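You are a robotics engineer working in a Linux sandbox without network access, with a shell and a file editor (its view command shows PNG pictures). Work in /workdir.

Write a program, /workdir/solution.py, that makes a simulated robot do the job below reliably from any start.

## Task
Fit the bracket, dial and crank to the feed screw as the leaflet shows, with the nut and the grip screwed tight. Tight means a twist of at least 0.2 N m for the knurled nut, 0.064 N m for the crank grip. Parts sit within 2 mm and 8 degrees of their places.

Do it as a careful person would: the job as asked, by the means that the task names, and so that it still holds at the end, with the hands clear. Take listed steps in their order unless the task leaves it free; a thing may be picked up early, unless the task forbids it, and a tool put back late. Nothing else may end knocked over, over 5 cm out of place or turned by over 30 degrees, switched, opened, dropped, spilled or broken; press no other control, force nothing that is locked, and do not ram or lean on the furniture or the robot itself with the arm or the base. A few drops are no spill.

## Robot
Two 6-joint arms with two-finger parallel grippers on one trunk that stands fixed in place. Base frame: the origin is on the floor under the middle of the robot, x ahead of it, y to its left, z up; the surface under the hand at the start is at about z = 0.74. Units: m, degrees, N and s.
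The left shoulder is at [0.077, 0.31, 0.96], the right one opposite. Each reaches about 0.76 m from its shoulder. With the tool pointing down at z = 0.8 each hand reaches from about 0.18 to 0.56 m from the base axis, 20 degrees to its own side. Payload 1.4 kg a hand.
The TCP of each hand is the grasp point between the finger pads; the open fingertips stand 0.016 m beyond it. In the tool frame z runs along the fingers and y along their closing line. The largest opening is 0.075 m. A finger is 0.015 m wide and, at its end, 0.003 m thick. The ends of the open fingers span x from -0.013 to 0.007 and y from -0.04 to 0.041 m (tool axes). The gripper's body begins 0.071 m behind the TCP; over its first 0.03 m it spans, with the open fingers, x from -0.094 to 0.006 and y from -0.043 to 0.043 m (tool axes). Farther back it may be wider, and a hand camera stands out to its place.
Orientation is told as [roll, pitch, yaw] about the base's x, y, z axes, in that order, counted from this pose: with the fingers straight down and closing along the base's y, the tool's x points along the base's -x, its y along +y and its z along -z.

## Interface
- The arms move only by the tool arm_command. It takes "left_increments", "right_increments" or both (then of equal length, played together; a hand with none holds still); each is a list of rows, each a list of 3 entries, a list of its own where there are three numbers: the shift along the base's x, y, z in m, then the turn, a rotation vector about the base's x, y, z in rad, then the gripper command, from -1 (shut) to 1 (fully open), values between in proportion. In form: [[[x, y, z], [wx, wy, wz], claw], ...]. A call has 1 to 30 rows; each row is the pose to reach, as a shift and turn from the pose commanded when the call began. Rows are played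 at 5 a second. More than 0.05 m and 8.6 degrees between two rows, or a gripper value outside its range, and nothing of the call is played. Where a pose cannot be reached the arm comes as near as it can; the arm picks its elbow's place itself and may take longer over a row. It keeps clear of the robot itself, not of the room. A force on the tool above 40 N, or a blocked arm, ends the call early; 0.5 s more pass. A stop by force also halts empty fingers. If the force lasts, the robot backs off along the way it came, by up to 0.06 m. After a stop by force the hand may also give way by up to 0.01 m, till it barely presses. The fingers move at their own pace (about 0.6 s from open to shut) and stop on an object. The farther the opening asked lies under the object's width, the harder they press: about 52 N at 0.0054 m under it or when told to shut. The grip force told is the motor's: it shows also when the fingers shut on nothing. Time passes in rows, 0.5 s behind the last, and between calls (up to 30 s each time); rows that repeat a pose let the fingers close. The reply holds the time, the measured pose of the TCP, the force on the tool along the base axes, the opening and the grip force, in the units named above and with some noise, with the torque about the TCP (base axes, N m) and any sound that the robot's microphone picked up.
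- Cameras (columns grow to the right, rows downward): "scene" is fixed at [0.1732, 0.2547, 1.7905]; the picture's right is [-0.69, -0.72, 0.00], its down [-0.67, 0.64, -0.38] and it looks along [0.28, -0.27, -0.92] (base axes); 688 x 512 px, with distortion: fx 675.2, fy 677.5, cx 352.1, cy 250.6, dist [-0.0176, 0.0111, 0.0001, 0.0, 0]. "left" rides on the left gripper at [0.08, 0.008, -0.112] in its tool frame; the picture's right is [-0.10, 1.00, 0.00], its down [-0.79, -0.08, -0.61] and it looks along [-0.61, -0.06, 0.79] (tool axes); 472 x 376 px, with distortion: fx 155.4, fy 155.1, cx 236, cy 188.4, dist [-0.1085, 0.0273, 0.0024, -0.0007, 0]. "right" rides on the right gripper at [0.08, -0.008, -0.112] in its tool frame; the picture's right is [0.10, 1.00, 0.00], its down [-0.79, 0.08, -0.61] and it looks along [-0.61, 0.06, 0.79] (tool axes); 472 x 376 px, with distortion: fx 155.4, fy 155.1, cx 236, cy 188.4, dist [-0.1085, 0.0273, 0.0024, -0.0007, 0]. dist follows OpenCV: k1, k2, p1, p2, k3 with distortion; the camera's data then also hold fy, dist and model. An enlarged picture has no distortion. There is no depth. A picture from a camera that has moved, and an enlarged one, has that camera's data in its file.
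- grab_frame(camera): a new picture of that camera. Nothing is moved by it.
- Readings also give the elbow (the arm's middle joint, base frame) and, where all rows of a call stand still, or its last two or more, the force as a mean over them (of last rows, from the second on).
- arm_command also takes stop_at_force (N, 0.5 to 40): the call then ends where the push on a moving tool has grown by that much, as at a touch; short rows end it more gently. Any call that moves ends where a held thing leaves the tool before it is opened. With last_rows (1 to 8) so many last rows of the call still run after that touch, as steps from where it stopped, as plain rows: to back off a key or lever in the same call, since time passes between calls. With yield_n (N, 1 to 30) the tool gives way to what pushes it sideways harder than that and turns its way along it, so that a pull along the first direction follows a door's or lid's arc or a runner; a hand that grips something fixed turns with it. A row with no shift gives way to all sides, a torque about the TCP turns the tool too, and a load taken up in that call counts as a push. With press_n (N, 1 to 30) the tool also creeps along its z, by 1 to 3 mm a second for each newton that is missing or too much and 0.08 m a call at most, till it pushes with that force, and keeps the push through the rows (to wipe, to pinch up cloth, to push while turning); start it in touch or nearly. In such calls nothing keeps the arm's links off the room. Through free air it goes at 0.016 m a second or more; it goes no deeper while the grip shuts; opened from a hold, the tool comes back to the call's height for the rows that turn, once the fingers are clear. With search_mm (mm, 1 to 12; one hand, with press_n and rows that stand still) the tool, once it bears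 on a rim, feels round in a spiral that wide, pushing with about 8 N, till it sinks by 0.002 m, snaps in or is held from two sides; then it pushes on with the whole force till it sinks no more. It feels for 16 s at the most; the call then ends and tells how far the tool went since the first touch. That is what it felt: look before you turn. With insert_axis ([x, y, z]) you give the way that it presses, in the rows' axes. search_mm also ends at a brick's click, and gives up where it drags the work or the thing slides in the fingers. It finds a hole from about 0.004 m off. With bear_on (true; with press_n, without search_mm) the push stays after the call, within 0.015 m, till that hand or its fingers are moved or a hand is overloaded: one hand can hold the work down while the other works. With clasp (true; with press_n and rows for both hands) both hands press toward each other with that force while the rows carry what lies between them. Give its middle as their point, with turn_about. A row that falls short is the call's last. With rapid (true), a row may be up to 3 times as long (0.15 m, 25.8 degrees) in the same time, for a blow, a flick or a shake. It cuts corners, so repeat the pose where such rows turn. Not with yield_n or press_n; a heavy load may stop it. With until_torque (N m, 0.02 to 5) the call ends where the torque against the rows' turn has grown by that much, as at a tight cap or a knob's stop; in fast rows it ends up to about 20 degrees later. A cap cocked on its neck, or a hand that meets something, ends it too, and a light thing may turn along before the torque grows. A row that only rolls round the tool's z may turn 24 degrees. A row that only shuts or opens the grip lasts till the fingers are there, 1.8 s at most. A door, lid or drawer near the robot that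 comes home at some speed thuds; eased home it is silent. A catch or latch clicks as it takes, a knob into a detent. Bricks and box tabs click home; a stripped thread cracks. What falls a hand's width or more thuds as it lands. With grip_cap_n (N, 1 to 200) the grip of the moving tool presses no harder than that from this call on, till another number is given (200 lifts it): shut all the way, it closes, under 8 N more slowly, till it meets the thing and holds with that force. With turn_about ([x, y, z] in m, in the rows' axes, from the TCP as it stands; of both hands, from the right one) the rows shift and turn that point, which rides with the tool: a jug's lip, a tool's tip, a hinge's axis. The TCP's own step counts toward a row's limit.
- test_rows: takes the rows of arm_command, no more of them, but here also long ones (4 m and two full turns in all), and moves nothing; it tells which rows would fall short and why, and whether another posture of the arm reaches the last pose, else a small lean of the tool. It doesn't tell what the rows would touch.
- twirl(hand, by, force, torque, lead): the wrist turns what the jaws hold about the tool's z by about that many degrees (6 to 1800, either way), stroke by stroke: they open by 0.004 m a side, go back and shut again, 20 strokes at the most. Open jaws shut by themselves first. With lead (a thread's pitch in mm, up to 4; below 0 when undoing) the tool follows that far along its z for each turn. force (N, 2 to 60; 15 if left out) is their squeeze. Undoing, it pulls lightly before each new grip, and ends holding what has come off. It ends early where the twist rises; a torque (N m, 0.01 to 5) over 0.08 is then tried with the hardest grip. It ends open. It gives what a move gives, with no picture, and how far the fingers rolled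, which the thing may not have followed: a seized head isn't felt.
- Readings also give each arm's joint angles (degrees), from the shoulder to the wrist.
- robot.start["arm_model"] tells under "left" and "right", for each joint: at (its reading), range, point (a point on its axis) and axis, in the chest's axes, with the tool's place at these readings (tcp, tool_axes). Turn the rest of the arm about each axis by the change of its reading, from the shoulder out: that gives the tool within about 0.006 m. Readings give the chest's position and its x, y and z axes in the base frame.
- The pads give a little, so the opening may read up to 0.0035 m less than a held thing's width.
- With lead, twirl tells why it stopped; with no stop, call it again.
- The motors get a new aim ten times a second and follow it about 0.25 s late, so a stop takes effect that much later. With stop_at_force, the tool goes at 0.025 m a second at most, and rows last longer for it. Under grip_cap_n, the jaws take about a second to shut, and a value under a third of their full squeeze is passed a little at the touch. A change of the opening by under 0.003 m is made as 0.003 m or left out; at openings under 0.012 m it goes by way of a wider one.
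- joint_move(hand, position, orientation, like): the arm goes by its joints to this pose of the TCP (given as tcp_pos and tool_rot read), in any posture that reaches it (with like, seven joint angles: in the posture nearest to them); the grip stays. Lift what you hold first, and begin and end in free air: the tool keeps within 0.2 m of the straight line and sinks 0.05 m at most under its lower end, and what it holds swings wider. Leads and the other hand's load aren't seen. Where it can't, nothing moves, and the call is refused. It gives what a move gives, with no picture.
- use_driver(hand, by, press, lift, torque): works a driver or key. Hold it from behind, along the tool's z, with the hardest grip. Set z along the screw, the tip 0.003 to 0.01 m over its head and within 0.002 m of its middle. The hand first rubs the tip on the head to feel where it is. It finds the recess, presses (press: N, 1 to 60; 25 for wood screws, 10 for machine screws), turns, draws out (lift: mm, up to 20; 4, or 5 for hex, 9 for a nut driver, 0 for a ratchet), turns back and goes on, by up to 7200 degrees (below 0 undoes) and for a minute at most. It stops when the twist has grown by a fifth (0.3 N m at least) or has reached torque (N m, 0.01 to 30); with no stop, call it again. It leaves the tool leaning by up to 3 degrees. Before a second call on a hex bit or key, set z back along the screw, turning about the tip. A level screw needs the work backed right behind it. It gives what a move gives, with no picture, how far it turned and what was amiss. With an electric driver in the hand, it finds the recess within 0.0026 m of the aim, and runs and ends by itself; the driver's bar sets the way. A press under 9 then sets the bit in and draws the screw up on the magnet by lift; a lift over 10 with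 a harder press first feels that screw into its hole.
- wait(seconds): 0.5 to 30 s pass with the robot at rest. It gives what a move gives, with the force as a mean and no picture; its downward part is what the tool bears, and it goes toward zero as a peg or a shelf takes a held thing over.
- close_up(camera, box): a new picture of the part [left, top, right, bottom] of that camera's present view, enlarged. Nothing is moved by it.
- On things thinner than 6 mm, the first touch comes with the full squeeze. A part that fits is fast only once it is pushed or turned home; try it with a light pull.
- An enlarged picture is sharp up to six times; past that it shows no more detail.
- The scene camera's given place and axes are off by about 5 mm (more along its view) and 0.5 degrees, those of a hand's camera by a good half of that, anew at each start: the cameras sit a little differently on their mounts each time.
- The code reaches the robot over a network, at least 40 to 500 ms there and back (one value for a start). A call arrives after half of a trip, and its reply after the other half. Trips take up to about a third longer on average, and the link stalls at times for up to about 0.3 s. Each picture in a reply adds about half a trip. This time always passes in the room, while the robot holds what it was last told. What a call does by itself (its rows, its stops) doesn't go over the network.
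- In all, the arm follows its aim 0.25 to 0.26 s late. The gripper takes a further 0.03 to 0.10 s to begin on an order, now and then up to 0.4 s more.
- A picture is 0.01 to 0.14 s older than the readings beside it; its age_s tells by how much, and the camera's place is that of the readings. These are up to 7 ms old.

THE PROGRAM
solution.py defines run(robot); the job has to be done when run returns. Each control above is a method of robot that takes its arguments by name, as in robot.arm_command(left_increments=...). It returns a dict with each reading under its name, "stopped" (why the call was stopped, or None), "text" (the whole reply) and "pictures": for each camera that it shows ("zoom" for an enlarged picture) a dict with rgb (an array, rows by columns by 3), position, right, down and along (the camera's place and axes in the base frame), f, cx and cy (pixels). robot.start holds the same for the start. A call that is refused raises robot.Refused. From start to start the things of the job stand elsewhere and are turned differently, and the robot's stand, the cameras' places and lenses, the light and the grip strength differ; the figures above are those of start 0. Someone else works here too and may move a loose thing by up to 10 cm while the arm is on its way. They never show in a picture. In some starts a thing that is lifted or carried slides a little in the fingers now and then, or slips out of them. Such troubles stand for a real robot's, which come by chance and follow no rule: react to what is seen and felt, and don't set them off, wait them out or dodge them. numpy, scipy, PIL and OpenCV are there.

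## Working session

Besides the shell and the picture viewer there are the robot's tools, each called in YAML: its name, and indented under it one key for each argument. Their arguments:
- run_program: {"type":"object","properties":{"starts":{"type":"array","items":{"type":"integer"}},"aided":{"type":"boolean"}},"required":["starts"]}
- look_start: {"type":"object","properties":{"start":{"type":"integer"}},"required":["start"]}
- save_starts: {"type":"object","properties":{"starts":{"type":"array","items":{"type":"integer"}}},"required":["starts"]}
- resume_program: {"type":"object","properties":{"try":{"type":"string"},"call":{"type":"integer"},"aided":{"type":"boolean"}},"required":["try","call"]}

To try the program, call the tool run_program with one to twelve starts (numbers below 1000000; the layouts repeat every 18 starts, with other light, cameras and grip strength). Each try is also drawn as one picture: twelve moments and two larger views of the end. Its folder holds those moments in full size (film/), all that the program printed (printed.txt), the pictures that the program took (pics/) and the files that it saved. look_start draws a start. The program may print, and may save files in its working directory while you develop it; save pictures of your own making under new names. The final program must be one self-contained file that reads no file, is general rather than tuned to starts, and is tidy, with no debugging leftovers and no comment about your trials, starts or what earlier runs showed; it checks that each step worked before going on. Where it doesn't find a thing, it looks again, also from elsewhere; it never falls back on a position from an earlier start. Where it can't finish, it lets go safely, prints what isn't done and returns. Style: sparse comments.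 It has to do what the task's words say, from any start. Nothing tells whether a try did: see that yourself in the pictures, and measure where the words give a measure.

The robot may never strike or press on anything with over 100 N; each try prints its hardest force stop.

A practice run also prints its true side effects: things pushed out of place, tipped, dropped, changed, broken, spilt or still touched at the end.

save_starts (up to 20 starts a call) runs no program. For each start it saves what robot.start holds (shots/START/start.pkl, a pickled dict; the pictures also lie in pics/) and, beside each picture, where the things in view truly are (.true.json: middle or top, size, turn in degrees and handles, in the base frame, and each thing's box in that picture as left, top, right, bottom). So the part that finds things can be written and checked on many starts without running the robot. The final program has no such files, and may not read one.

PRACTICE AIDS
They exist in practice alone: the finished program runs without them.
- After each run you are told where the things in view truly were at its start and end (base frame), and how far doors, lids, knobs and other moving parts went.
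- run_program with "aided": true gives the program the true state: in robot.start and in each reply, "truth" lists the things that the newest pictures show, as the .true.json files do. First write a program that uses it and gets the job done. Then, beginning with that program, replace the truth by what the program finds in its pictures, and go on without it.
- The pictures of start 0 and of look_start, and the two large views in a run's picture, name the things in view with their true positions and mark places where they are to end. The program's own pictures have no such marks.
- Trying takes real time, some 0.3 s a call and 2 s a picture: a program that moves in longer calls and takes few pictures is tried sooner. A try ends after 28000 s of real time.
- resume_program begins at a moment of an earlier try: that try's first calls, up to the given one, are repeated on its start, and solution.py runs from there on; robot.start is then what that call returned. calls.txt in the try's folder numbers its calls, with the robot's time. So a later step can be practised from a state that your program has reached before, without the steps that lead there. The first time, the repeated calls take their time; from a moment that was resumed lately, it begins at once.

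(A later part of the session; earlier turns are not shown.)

```bash
cd /workdir && ls && wc -l src/*.py && cat e23.py && cat build.sh
```

```text
base.py
build.sh
dev.py
devnote.py
dims.py
e0.py
e1.py
e10.py
e11.py
e12.py
e13.py
e14.py
e15.py
e16.py
e17.py
e18.py
e19.py
e2.py
e20.py
e21.py
e22.py
e23.py
e3.py
e4.py
e5.py
e6.py
e7.py
e8.py
e9.py
ed.py
err.pkl
err1.py
err2.py
fing.py
fing2.py
hand.pkl
kin.py
lib0.py
mont.py
pfit.py
pics
reach.py
runs
shots
show.sh
show_starts.py
solution.py
src
src_v1
start0
survey.pkl
t1.py
t10.py
t11.py
t12.py
t13.py
t14.py
t15.py
t16.py
t17.py
t18.py
t19.py
t2.py
t20.py
t21.py
t22.py
t23.py
t24.py
t3.py
t4.py
t5.py
t6.py
t7.py
t8.py
t9.py
  427 src/a_geom.py
   75 src/b_kin.py
  135 src/c_parts.py
  202 src/d_arm.py
   76 src/e_scan.py
  349 src/f_bench.py
  155 src/g_plan.py
  366 src/h_work.py
   88 src/i_job.py
 1873 total


def run(robot):
    job = Job(Counted(robot)); job.prepare()
    p, arm = job.crank, job.arms[1]
    def G_at(x, pitch, dz=0):
        return nudge(grasp(CRANK, 180, pitch), np.r_[(x - 22) * MM, 0, dz * MM, 0, 0, 0])
    def true_pose(z):
        th = job.robot.truth
        th = th.get("things", []) if isinstance(th, dict) else th
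        t = [t for t in th if "crank arm" in t["name"]][0]
        return frame([*t["centre"][:2], BOARD_TOP + z], rot_z(t["yaw"])) @ frame([-0.0137, 0, 0])
    arm.picture(); home = p.pose
    for x, pitch, dz in [(22, 45, 0), (22, 45, -1.5), (22, 45, 1.5), (22, 50, 0), (22, 40, 0), (19, 45, 0), (22, 45, 0), (22, 52, 0), (22, 52, 1.5)]:
        G = G_at(x, pitch, dz)
        if job.pick_ease(arm, p, [p.pose @ G])[0] < -1:
            note("TRIAL skip", x, pitch, dz); continue
        job.take(arm, p, G); w = [arm.width]; h0 = arm.held
        for _ in range(2):
            arm.play([arm.command] * 10); w.append(arm.width)
        job.in_hand(arm, p)
        note("TRIAL", x, pitch, dz, "widths", np.array(w), "miss", gap(inv(h0), G), "later", gap(inv(arm.held), inv(h0)))
        job.set_down(arm, home)
cat src/[a-z]_*.py devnote.py > lib0.py
[ -n "$1" ] && cat lib0.py $1 > solution.py
true
```

run_program:
  starts: [36,37]
  aided: true

```text
start 36: the program ran to its end; ended at 367 s after 271 calls; force stops 0; side effects: none; picture: runs/033_start36/film.png
truly, at the start (base frame, m): thrust race middle [0.365, 0.025, 0.766], turned -90.0 degrees; thrust race middle [0.365, 0.085, 0.766], turned -90.0 degrees; screw bracket middle [0.44, 0.041, 0.765], turned 139.0 degrees; dial hub middle [0.365, 0.239, 0.768], turned -8.0 degrees; graduated dial middle [0.541, 0.21, 0.764], turned -85.0 degrees; fibre washer middle [0.365, -0.195, 0.764], turned -90.0 degrees; crank arm middle [0.48, -0.249, 0.768], turned -90.0 degrees; black washer middle [0.365, -0.26, 0.764], turned -90.0 degrees; knurled nut middle [0.556, -0.176, 0.763], turned -171.0 degrees; crank grip middle [0.48, -0.355, 0.788], turned -90.0 degrees
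truly, at the end (base frame, m): thrust race middle [0.365, 0.025, 0.766], turned -90.0 degrees; thrust race middle [0.365, 0.085, 0.766], turned -90.0 degrees; screw bracket middle [0.44, 0.041, 0.765], turned 139.0 degrees; dial hub middle [0.365, 0.239, 0.768], turned -8.0 degrees; graduated dial middle [0.541, 0.21, 0.764], turned -85.0 degrees; fibre washer middle [0.365, -0.195, 0.764], turned -90.0 degrees; crank arm middle [0.479, -0.247, 0.768], turned -89.0 degrees; black washer middle [0.365, -0.26, 0.764], turned -90.0 degrees; knurled nut middle [0.556, -0.176, 0.763], turned -171.0 degrees; crank grip middle [0.48, -0.355, 0.788], turned -90.0 degrees; feed screw middle [0.48, -0.085, 0.845], turned -90.0 degrees; feed screw board middle [0.445, -0.085, 0.758], turned -90.0 degrees; leaflet middle [0.728, -0.051, 0.873], turned -90.0 degrees

start 37: the program ran to its end; ended at 396 s after 295 calls; force stops 0; side effects: none; picture: runs/033_start37/film.png
truly, at the start (base frame, m): thrust race middle [0.365, 0.225, 0.766], turned -90.0 degrees; thrust race middle [0.365, 0.285, 0.766], turned -90.0 degrees; screw bracket middle [0.513, 0.219, 0.765], turned 124.0 degrees; dial hub middle [0.477, 0.41, 0.768], turned 99.0 degrees; graduated dial middle [0.399, 0.424, 0.764], turned -19.0 degrees; fibre washer middle [0.365, 0.005, 0.764], turned -90.0 degrees; crank arm middle [0.48, -0.049, 0.768], turned -90.0 degrees; black washer middle [0.365, -0.06, 0.764], turned -90.0 degrees; knurled nut middle [0.269, -0.056, 0.747], turned 57.0 degrees; crank grip middle [0.48, -0.155, 0.788], turned -90.0 degrees; feed screw middle [0.48, 0.115, 0.845], turned -90.0 degrees; feed screw board middle [0.445, 0.115, 0.758], turned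 -90.0 degrees; leaflet middle [0.726, 0.187, 0.873], turned -85.0 degrees
truly, at the end (base frame, m): thrust race middle [0.365, 0.225, 0.766], turned -90.0 degrees; thrust race middle [0.365, 0.285, 0.766], turned -90.0 degrees; screw bracket middle [0.513, 0.219, 0.765], turned 124.0 degrees; dial hub middle [0.477, 0.41, 0.768], turned 99.0 degrees; graduated dial middle [0.399, 0.424, 0.764], turned -19.0 degrees; fibre washer middle [0.365, 0.005, 0.764], turned -90.0 degrees; crank arm middle [0.481, -0.046, 0.768], turned -91.0 degrees; black washer middle [0.365, -0.06, 0.764], turned -90.0 degrees; knurled nut middle [0.269, -0.056, 0.747], turned 57.0 degrees; crank grip middle [0.48, -0.155, 0.788], turned -90.0 degrees; feed screw middle [0.48, 0.115, 0.845], turned -90.0 degrees; feed screw board middle [0.445, 0.115, 0.758], turned -90.0 degrees; leaflet middle [0.726, 0.187, 0.873], turned -85.0 degrees
```

```bash
cd /workdir && for s in 36 37; do grep "TRIAL\|TROUBLE" runs/033_start$s/notes.txt | cut -c1-200; done; cat src/a_geom.py
```

```text
9s TRIAL 22 45 0 widths [21.8 21.8 21.8] miss [-0.6 0.2 -0.9 0.1 -0.3 -0.0] later [0.7 -0.1 0.1 -0.0 -0.0 0.0]
11s TRIAL 22 45 -1.500 widths [21.8 21.8 21.8] miss [0.6 0.4 0.8 -0.0 -0.4 0.2] later [0.1 -0.0 0.0 -0.0 -0.1 0.0]
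13s TRIAL 22 45 1.500 widths [21.8 21.8 21.8] miss [-0.1 0.2 -0.4 0.3 -0.7 0.5] later [0.2 -0.1 0.1 0.0 -0.0 0.0]
16s TRIAL 22 50 0 widths [21.7 21.7 21.7] miss [0.1 0.3 -0.6 -0.1 -0.6 0.2] later [1.0 -0.0 0.1 -0.0 -0.1 0.0]
18s TRIAL 22 40 0 widths [22.0 22.0 22.0] miss [0.3 -0.1 0.3 -0.3 0.3 -0.1] later [-0.2 -0.0 -0.0 -0.0 0.0 0.0]
19s TRIAL 19 45 0 widths [22.3 22.3 22.3] miss [-0.6 -0.3 -2.2 -0.4 -0.3 0.1] later [0.7 0.3 0.1 -0.0 -0.1 0.0]
21s TRIAL 22 45 0 widths [21.6 21.6 21.6] miss [-0.0 -0.0 -0.3 -0.1 -0.3 0.1] later [0.4 0.0 0.1 0.0 -0.0 -0.0]
24s TRIAL 22 52 0 widths [21.6 21.6 21.6] miss [0.6 0.2 -1.3 -0.1 -0.6 0.3] later [0.0 -0.0 -0.1 0.0 0.0 -0.0]
27s TRIAL 22 52 1.500 widths [21.6 21.6 21.6] miss [0.5 0.3 1.4 -0.0 -0.8 0.5] later [0.2 0.0 0.0 -0.0 -0.1 0.0]
13s TRIAL 22 45 0 widths [21.8 21.8 21.8] miss [0.6 -0.1 -0.5 -0.1 -0.3 -0.1] later [0.8 0.1 0.2 -0.0 -0.0 -0.0]
15s TRIAL 22 45 -1.500 widths [22.0 22.0 22.0] miss [-1.4 0.3 0.8 0.3 0.1 0.1] later [-0.0 0.0 0.0 -0.0 -0.0 0.0]
17s TRIAL 22 45 1.500 widths [22.0 22.0 22.0] miss [0.3 0.2 0.2 0.3 0.2 0.2] later [0.2 0.0 0.0 -0.0 -0.1 0.0]
20s TRIAL 22 50 0 widths [21.8 21.8 21.8] miss [-0.5 0.2 -0.9 0.2 -0.6 0.2] later [-0.0 0.0 -0.2 -0.0 0.3 0.0]
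22s TRIAL 22 40 0 widths [22.9 22.9 22.9] miss [-0.9 0.6 -2.1 -0.3 0.8 -0.1] later [-1.2 -0.2 -0.4 0.0 0.3 0.0]
23s TRIAL 19 45 0 widths [22.2 22.2 22.2] miss [-0.7 0.5 1.6 0.5 0.3 0.2] later [-0.2 -0.1 -0.0 -0.0 0.1 0.0]
25s TRIAL 22 45 0 widths [22.0 22.0 22.0] miss [1.4 -0.3 -1.1 -0.2 1.8 0.1] later [-1.0 0.5 1.2 0.0 -1.6 0.0]
27s TRIAL 22 52 0 widths [21.6 21.6 21.6] miss [0.8 0.1 0.2 0.2 -0.3 -0.1] later [0.6 0.0 -0.3 0.0 1.0 -0.0]
29s TRIAL 22 52 1.500 widths [21.8 21.8 21.8] miss [-1.2 0.3 0.8 -0.1 0.0 0.1] later [-0.2 -0.0 0.0 -0.0 -0.0 0.0]
from dataclasses import dataclass
from functools import cached_property, lru_cache
from itertools import product

import cv2
import numpy as np
from scipy.linalg import block_diag
from scipy.spatial import ConvexHull, cKDTree
from scipy.spatial.distance import cdist
from scipy.spatial.transform import Rotation

MM = 1e-3
UP = np.array([0.0, 0.0, 1.0])
TOOL_DOWN = np.diag([-1.0, 1.0, -1.0])
STRAIGHT_ELBOW = 14


def rot(vec):
    return Rotation.from_rotvec(vec).as_matrix()


def rotvec(R):
    return Rotation.from_matrix(R).as_rotvec()


def rot_z(deg):
    return rot(UP * np.radians(deg))


def unit(v):
    return v / np.maximum(np.linalg.norm(v, axis=-1, keepdims=True), 1e-12)


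def square(M):
    u, _, vt = np.linalg.svd(M)
    return u @ vt


def norm(v):
    return float(np.linalg.norm(v))


def wrap(deg, period=360.0):
    return (deg + period / 2) % period - period / 2


def frame(p=(0, 0, 0), R=None):
    T = np.eye(4)
    T[:3, 3] = p
    if R is not None:
        T[:3, :3] = R
    return T


def inv(T):
    return frame(-T[:3, :3].T @ T[:3, 3], T[:3, :3].T)


def apply(T, P):
    return np.asarray(P, float) @ T[:3, :3].T + T[:3, 3]


def nudge(T, d, pivot=None):
    """T shifted by d[:3] and turned by d[3:] about pivot, all in base axes."""
    pivot = T[:3, 3] if pivot is None else pivot
    R = rot(d[3:])
    return frame(pivot + R @ (T[:3, 3] - pivot) + d[:3], R @ T[:3, :3])


def raised(T, height):
    return frame(T[:3, 3] + UP * height, T[:3, :3])


def gap(A, B):
    """The nudge that takes B to A."""
    return np.r_[A[:3, 3] - B[:3, 3], rotvec(A[:3, :3] @ B[:3, :3].T)]


def yaw_of(T):
    return np.degrees(np.arctan2(T[1, 0] - T[0, 1], T[0, 0] + T[1, 1]))


def bearing(v):
    return np.degrees(np.arctan2(v[1], v[0]))


def heading_of(tool):
    return wrap(bearing(tool[:3, 1]) - 90)


def tilt_of(T):
    return np.degrees(np.arccos(np.clip(T[2, 2], -1, 1)))


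def hand_axes(yaw, pitch):
    """Fingers leaning `pitch` degrees from straight down toward the heading `yaw`."""
    return rot_z(yaw) @ rot([0, -np.radians(pitch), 0]) @ TOOL_DOWN


class Shape:
    """A solid as sampled edges, round outlines and convex blocks. Given in mm, kept in m."""

    def __init__(self, step=1.5):
        self.step = step
        self.edges = np.zeros((0, 4, 3))    # point, tangent and the normals of both faces
        self.sharp = np.zeros(0, bool)
        self.cones = np.zeros((0, 6))       # axis x and y, radius, height, normal's r and z
        self.blocks = []

    def _add(self, P, T, N1, N2, sharp):
        rows = np.stack(np.broadcast_arrays(P * MM, T, N1, N2), 1)
        self.edges = np.concatenate([self.edges, rows])
        self.sharp = np.r_[self.sharp, np.full(len(rows), sharp)]

    def line(self, a, b, n1, n2, sharp=True):
        a, b = np.array(a, float), np.array(b, float)
        n = max(1, round(norm(b - a) / self.step))
        s = (np.arange(n)[:, None] + 0.5) / n
        self._add(a + s * (b - a), unit(b - a), np.array(n1, float), np.array(n2, float), sharp)
        return self

    def block(self, points):
        points = np.asarray(points, float) * MM
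        planes = np.unique(ConvexHull(points).equations.round(7), axis=0)
        mid = (points.max(0) + points.min(0)) / 2
        self.blocks.append((planes, mid, np.linalg.norm(points - mid, axis=1).max()))
        return self

    def lathe(self, profile, at=(0, 0), hidden=(), solid=True):
        """profile: (r, z) going out along the bottom, up the outside and in along the top."""
        prof = np.array(profile, float)
        d = unit(np.diff(prof, axis=0))
        normals = np.c_[d[:, 1], -d[:, 0]]
        for i in range(1, len(prof) - 1):
            r, z = prof[i]
            if i in hidden:
                continue
            n = max(12, round(2 * np.pi * r / self.step))
            a = (np.arange(n) + 0.5) * 2 * np.pi / n
            out = np.c_[np.cos(a), np.sin(a), 0 * a]
            n1, n2 = (out * m[0] + UP * m[1] for m in normals[i - 1:i + 1])
            self._add(out * r + [*at, z], np.cross(UP, out), n1, n2, normals[i - 1] @ normals[i] < 0.9)
        ring = np.arange(16) * np.pi / 8
        for a, b, m in zip(prof[:-1], prof[1:], normals):
            if m[0] > 0.5:
                n = max(1, round(norm(b - a) / self.step))
                rz = a + (np.arange(n)[:, None] + 0.5) / n * (b - a)
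                rows = np.c_[np.tile(at, (n, 1)) * MM, rz * MM, np.tile(m, (n, 1))]
                self.cones = np.concatenate([self.cones, rows])
                if solid and b[1] - a[1] > 1.2:
                    self.block([(at[0] + r * np.cos(t), at[1] + r * np.sin(t), z) for r, z in (a, b) for t in ring])
        return self

    def prism(self, outline, z0, z1, hole=False, foot=True):
        """outline: counter-clockwise. A hole gives its upper rim alone."""
        pts = np.array(outline, float)
        d = unit(np.roll(pts, -1, 0) - pts)
        side = np.c_[d[:, 1], -d[:, 0], np.zeros(len(d))] * (-1 if hole else 1)
        for i, (a, b) in enumerate(zip(pts, np.roll(pts, -1, 0))):
            self.line([*a, z1], [*b, z1], side[i], UP)
            if not hole:
                self.line([*a, z0], [*a, z1], side[i - 1], side[i], side[i - 1] @ side[i] < 0.5)
                if foot:
                    self.line([*a, z0], [*b, z0], side[i], -UP)
        return self if hole else self.block([(*p, z) for p in pts for z in (z0, z1)])

    def box(self, x0, x1, y0, y1, z0, z1, **kw):
        return self.prism([(x0, y0), (x1, y0), (x1, y1), (x0, y1)], z0, z1, **kw)

    def contour(self, eye):
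        """Points and tangents of the edges that face the eye, and which of them are outline."""
        P, T, N1, N2 = self.edges.transpose(1, 0, 2)
        f1, f2 = (((eye - P) * N).sum(1) > 0 for N in (N1, N2))
        keep = (f1 != f2) | (f1 & self.sharp)
        P, T, rim = [P[keep]], [T[keep]], [(f1 != f2)[keep]]
        x, y, r, z, nr, nz = self.cones.T
        c = (nr * r + nz * (z - eye[2])) / (nr * np.hypot(eye[0] - x, eye[1] - y) + 1e-9)
        ok = np.abs(c) < 1
        for s in (1, -1):
            a = np.arctan2(eye[1] - y, eye[0] - x) + s * np.arccos(np.clip(c, -1, 1))
            P.append(np.c_[x + r * np.cos(a), y + r * np.sin(a), z][ok])
            T.append(np.c_[-nz * np.cos(a), -nz * np.sin(a), nr][ok])
            rim.append(np.ones(ok.sum(), bool))
        return np.concatenate(P), np.concatenate(T), np.concatenate(rim)

    def hides(self, eye, P, slack=0.25 * MM):
        """Which points lie behind this solid, seen from the eye."""
        out = np.zeros(len(P), bool)
        ray = P - eye
        way = unit(ray)
        for planes, mid, radius in self.blocks:
            near = np.flatnonzero(~out & (np.linalg.norm(np.cross(way, mid - eye), axis=1) < radius))
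            if not len(near):
                continue
            start = planes[:, :3] @ eye + planes[:, 3] + slack
            rate = ray[near] @ planes[:, :3].T
            t = -start / np.where(np.abs(rate) < 1e-12, 1e-12, rate)
            enter = np.where(rate < 0, t, 0).max(1)
            leave = np.where(rate >= 0, t, 1).min(1)
            out[near] = enter < np.minimum(leave, 1)
        return out


def edge_field(img, blur):
    """Edge direction as a doubled angle; its length saturates with the contrast."""
    img = np.sqrt(img + 20) * 22
    gx, gy = (cv2.Sobel(img, cv2.CV_32F, *d) / 8 for d in ((1, 0), (0, 1)))
    xx, yy, xy = (gx * gx).sum(2), (gy * gy).sum(2), (gx * gy).sum(2)
    return cv2.GaussianBlur(np.dstack([xx - yy, 2 * xy]) / (xx + yy + 50)[..., None], (0, 0), blur)


def stencil(uv, n):
    """Edge points drawn for matching against an edge field, and the pixel of its corner."""
    corner = np.floor(uv.min(0)).astype(int)
    x, y = (uv - corner).astype(int).T
    out = np.zeros((y.max() + 1, x.max() + 1, 2), np.float32)
    np.add.at(out, (y, x), np.c_[n[:, 0] ** 2 - n[:, 1] ** 2, 2 * n[:, 0] * n[:, 1]] / len(uv))
    return out, corner


def correlate(field, mask, corner, low, high):
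    """The match of a stencil for all shifts from low to high (x, y)."""
    (x0, y0), (x1, y1) = corner + low, corner + high + mask.shape[1::-1]
    crop = cv2.warpAffine(field, np.float32([[1, 0, -x0], [0, 1, -y0]]), (int(x1 - x0), int(y1 - y0)),
                          flags=cv2.INTER_NEAREST)
    return cv2.matchTemplate(crop, mask, cv2.TM_CCORR)


class View:
    """A picture with the pose T (right, down, along) of its camera."""

    def __init__(self, pic):
        self.rgb = np.asarray(pic["rgb"])
        self.img = cv2.GaussianBlur(self.rgb.astype(np.float32), (0, 0), 0.8)
        self.read = frame(pic["position"], square(np.c_[pic["right"], pic["down"], pic["along"]]))
        self.T = self.read.copy()
        self.f = np.array([pic["f"], pic.get("fy", pic["f"])])
        self.c = np.array([pic["cx"], pic["cy"]])
        self.dist = np.array(pic.get("dist", np.zeros(5)), float)
        self.size = np.array(self.rgb.shape[1::-1])
        self.covers = []

    @cached_property
    def field(self):
        return edge_field(self.img, 1.2)

    @property
    def eye(self):
        return self.T[:3, 3]

    def project(self, P):
        C = (np.asarray(P, float) - self.eye) @ self.T[:3, :3]
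        depth = np.maximum(C[..., 2], 1e-3)
        x, y = C[..., 0] / depth, C[..., 1] / depth
        k1, k2, p1, p2, k3 = self.dist
        r2 = x * x + y * y
        g = 1 + r2 * (k1 + r2 * (k2 + r2 * k3))
        xy = np.stack([x * g + 2 * p1 * x * y + p2 * (r2 + 2 * x * x),
                       y * g + p1 * (r2 + 2 * y * y) + 2 * p2 * x * y], -1)
        return np.clip(xy * self.f + self.c, -1e5, 1e5)

    def inside(self, uv, margin=3):
        return ((uv > margin) & (uv < self.size - 1 - margin)).all(-1)

    def sample(self, uv):
        uv = np.asarray(uv, np.float32) - 0.5
        flat = uv.reshape(-1, 2)
        pad = -len(flat) % 512
        grid = np.r_[flat, np.zeros((pad, 2), np.float32)].reshape(-1, 512, 2)
        got = cv2.remap(self.img, grid, None, cv2.INTER_LINEAR, borderMode=cv2.BORDER_REPLICATE)
        return got.reshape(-1, 3)[:len(flat)].reshape(*uv.shape[:-1], 3)

    def clear(self, P, bodies=()):
        """Which points are in the picture and hidden neither by the bodies nor by the hands."""
        ok = self.inside(self.project(P))
        for shape, T in [*bodies, *self.covers]:
            back = inv(T)
            idx = np.flatnonzero(ok)
            ok[idx] = ~shape.hides(apply(back, self.eye), apply(back, P[idx]))
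        return ok

    def contour(self, shape, T, bodies=()):
        P, tangent, rim = shape.contour(apply(inv(T), self.eye))
        P, tangent = apply(T, P), tangent @ T[:3, :3].T
        ok = self.clear(P, [(shape, T), *(b for b in bodies if b[0] is not shape or b[1] is not T)])
        return P[ok], tangent[ok], rim[ok]

    def normals(self, P, tangent):
        uv = self.project(P)
        t = unit(self.project(P + tangent * 1e-4) - uv)
        return uv, np.c_[-t[:, 1], t[:, 0]]

    def slopes(self, uv, n, reach, along=1.0):
        """Edge strength at whole steps from -reach to reach along the normals."""
        steps = np.arange(-reach - 1, reach + 2)[None, :, None]
        t = np.c_[n[:, 1], -n[:, 0]][:, None] * along
        line = uv[:, None] + steps * n[:, None]
        prof = (self.sample(line - t) + self.sample(line) + self.sample(line + t)) / 3
        level = np.sqrt((prof[:, 2:] + prof[:, :-2]).mean(2) / 256 + 0.1)
        return np.linalg.norm(prof[:, 2:] - prof[:, :-2], axis=2) / (2 * level)

    def offsets(self, uv, n, sigma, along=1.0):
        """Distance along each normal to the likeliest edge, and how far to trust it."""
        reach = int(np.ceil(2.5 * sigma.max())) + 1
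        g = self.slopes(uv, n, reach, along)
        steps = np.arange(-reach + 1, reach)
        a, b, c = g[:, :-2], g[:, 1:-1], g[:, 2:]
        place = steps + 0.5 * (a - c) / np.minimum(a - 2 * b + c, -1e-6)
        worth = np.where((b >= a) & (b > c), b * b / (b * b + 64) * np.exp(-0.5 * (place / sigma[:, None]) ** 2), 0)
        best = worth.argmax(1)
        rows = np.arange(len(uv))
        top = worth[rows, best]
        strength = b[rows, best]
        trust = np.where(top > 0, strength ** 2 / (strength ** 2 + 64), 0) * top / (worth.sum(1) + 1e-9)
        return np.where(top > 0, place[rows, best], 0), trust

    def jacobian(self, P, n, pivot):
        """Pixels along n for each unit of a nudge of the points about pivot."""
        uv = self.project(P)
        G = np.stack([((self.project(P + e) - uv) * n).sum(1) / 1e-5 for e in np.eye(3) * 1e-5], 1)
        return np.c_[G, np.cross(P - pivot, G)]


def fit(views, bodies, pivot, spread, others=(), rounds=8, search=None, floor=1.0, worth=np.inf):
    """The rigid move that lays the bodies' edges on those of the pictures.

    spread: how far it may be off (shift in m, turn in rad, or a covariance); search: how far to look;
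    worth: how many independent points a picture counts for at most.
    Returns the move, its covariance and the share of the contour that found an edge."""
    def cov(s):
        return np.array(s) if np.ndim(s) == 2 else np.diag(np.square(s) + 1e-14)
    stiff, wide = np.linalg.inv(cov(spread)), cov(spread if search is None else search)
    d, H, support = np.zeros(6), stiff, 0.0
    for k in range(rounds):
        move = nudge(np.eye(4), d, pivot)
        placed = [(shape, move @ T) for shape, T in bodies]
        if k % 3 == 0:
            seen = [[np.concatenate(a) for a in zip(*(v.contour(*b, [*placed, *others]) for b in placed))]
                    for v in views]
            since = inv(move)
        shrink = max(0.0, 1 - k / max(rounds - 3, 1)) ** 2
        rows = []
        for v, (P, tangent, _) in zip(views, seen):
            if len(P) < 3:
                continue
            P, tangent = apply(move @ since, P), tangent @ (move @ since)[:3, :3].T
            uv, n = v.normals(P, tangent)
            J = v.jacobian(P, n, pivot + d[:3])
            sigma = np.minimum(np.sqrt(((J @ wide) * J).sum(1)) * shrink + floor, 25)
            rows.append((J, *v.offsets(uv, n, sigma), sigma, np.full(len(P), min(1, worth / len(P)))))
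        if not rows:
            break
        J, off, trust, sigma, share = (np.concatenate(a) for a in zip(*rows))
        step = np.zeros(6)
        for scale in (1.0, 0.7, 0.5, 0.5):
            w = share * trust / (1 + ((off - J @ step) / (sigma * scale)) ** 2) ** 2 / sigma ** 2
            H = (J.T * w) @ J + stiff
            step = np.linalg.solve(H, (J.T * w) @ off - stiff @ d)
        near = np.maximum(floor, 0.3 * MM * np.linalg.norm(J[:, :3], axis=1))
        support = float(np.mean((np.abs(off - J @ step) < near) & (trust > 0.15)))
        d = np.r_[d[:3] + step[:3], rotvec(rot(step[3:]) @ rot(d[3:]))]
    return nudge(np.eye(4), d, pivot), np.linalg.inv(H), support


def locate(views, shape, guesses, reach, spread, others=(), hinge=None, least=0.3):
    """Finds a shape up to `reach` from the best of the guesses. Returns its pose and support.

    hinge: a turn, as a rotation vector, that it may have made beyond the spread;
    least: the share of its contour that has to be in sight for full support."""
    best = -np.inf, guesses[0]
    for guess in guesses:
        rows, shifts, total = [], [], 0.0
        for v in views:
            P, tangent, _ = v.contour(shape, guess, others)
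            if len(P) < 12:
                continue
            mid = P.mean(0)
            r = int(min(reach * v.f[0] / norm(mid - v.eye), 150)) + 1
            score = correlate(v.field, *stencil(*v.normals(P, tangent)), -r, r)
            far = np.square(np.arange(-r, r + 1) / r)
            score *= 1 - 0.15 * (far[:, None] + far)
            total += score.max()
            shifts += list(np.array(np.unravel_index(score.argmax(), score.shape))[::-1] - r)
            rows += list(v.jacobian(np.array([mid, mid]), np.eye(2), mid)[:, :3])
        if rows and total > best[0]:
            A = np.array(rows) * spread[:3]
            shift = np.linalg.solve(A.T @ A + np.eye(3), A.T @ shifts) * spread[:3]
            best = total, nudge(guess, np.r_[shift, 0, 0, 0])
    T = best[1]
    search = np.minimum(spread, [0.5 * MM] * 3 + [0.15] * 3)
    cov = np.diag(np.square(spread) + 1e-14)
    if hinge is not None:
        cov[3:, 3:] += np.outer(hinge, hinge)
        search[3:] = np.maximum(search[3:], np.minimum(np.abs(hinge), 0.15))
    move, _, support = fit(views, [(shape, T)], T[:3, 3], cov, others, 9, search, 1.3, 40)
    T = move @ T
    shown = max(len(v.contour(shape, T, others)[0]) / len(shape.contour(apply(inv(T), v.eye))[0]) for v in views)
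    return T, support * min(1, shown / least)


def seek(view, bodies, pivot, cov, others=(), count=3):
    """A random search for moves, within cov, that bring the bodies near the picture's edges."""
    P, tangent, _ = (np.concatenate(a) for a in zip(*(view.contour(*b, [*bodies, *others]) for b in bodies)))
    if len(P) < 20:
        return
    every = len(P) // 250 + 1
    P, tangent = P[::every], tangent[::every]
    uv, n = view.normals(P, tangent)
    J = np.stack([view.jacobian(P, np.tile(e, (len(P), 1)), pivot) for e in np.eye(2)], 1) @ np.linalg.cholesky(cov)
    wanted = np.c_[n[:, 0] ** 2 - n[:, 1] ** 2, 2 * n[:, 0] * n[:, 1]]
    size = np.sqrt(np.median((J ** 2).sum((1, 2))))
    fields = [cv2.GaussianBlur(view.field, (0, 0), size * k + 0.3) for k in (0.15, 0.08, 0.03)]
    rng = np.random.default_rng(0)

    def score(samples, field):
        x, y = np.clip(uv[..., None] + J @ samples.T, 0, view.size[:, None] - 1).astype(int).transpose(1, 0, 2)
        return np.einsum("psk,pk->s", field[y, x], wanted) * np.exp(-0.01 * (samples ** 2).sum(1))

    first = rng.normal(size=(4000, 6)) * 1.2
    merit = score(first, fields[0])
    for _ in range(count):
        best = first[merit.argmax()]
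        merit[np.linalg.norm(np.einsum("pik,sk->spi", J[::10], first - best), axis=2).mean(1) < 0.5 * size] = -np.inf
        for field, spread in zip([fields[0], fields[1], fields[1], fields[2]], (0.5, 0.35, 0.2, 0.1)):
            near = best + rng.normal(size=(300, 6)) * spread
            best = near[np.argsort(score(near, field))[-5:]].mean(0)
        yield nudge(np.eye(4), np.linalg.cholesky(cov) @ best, pivot)
```

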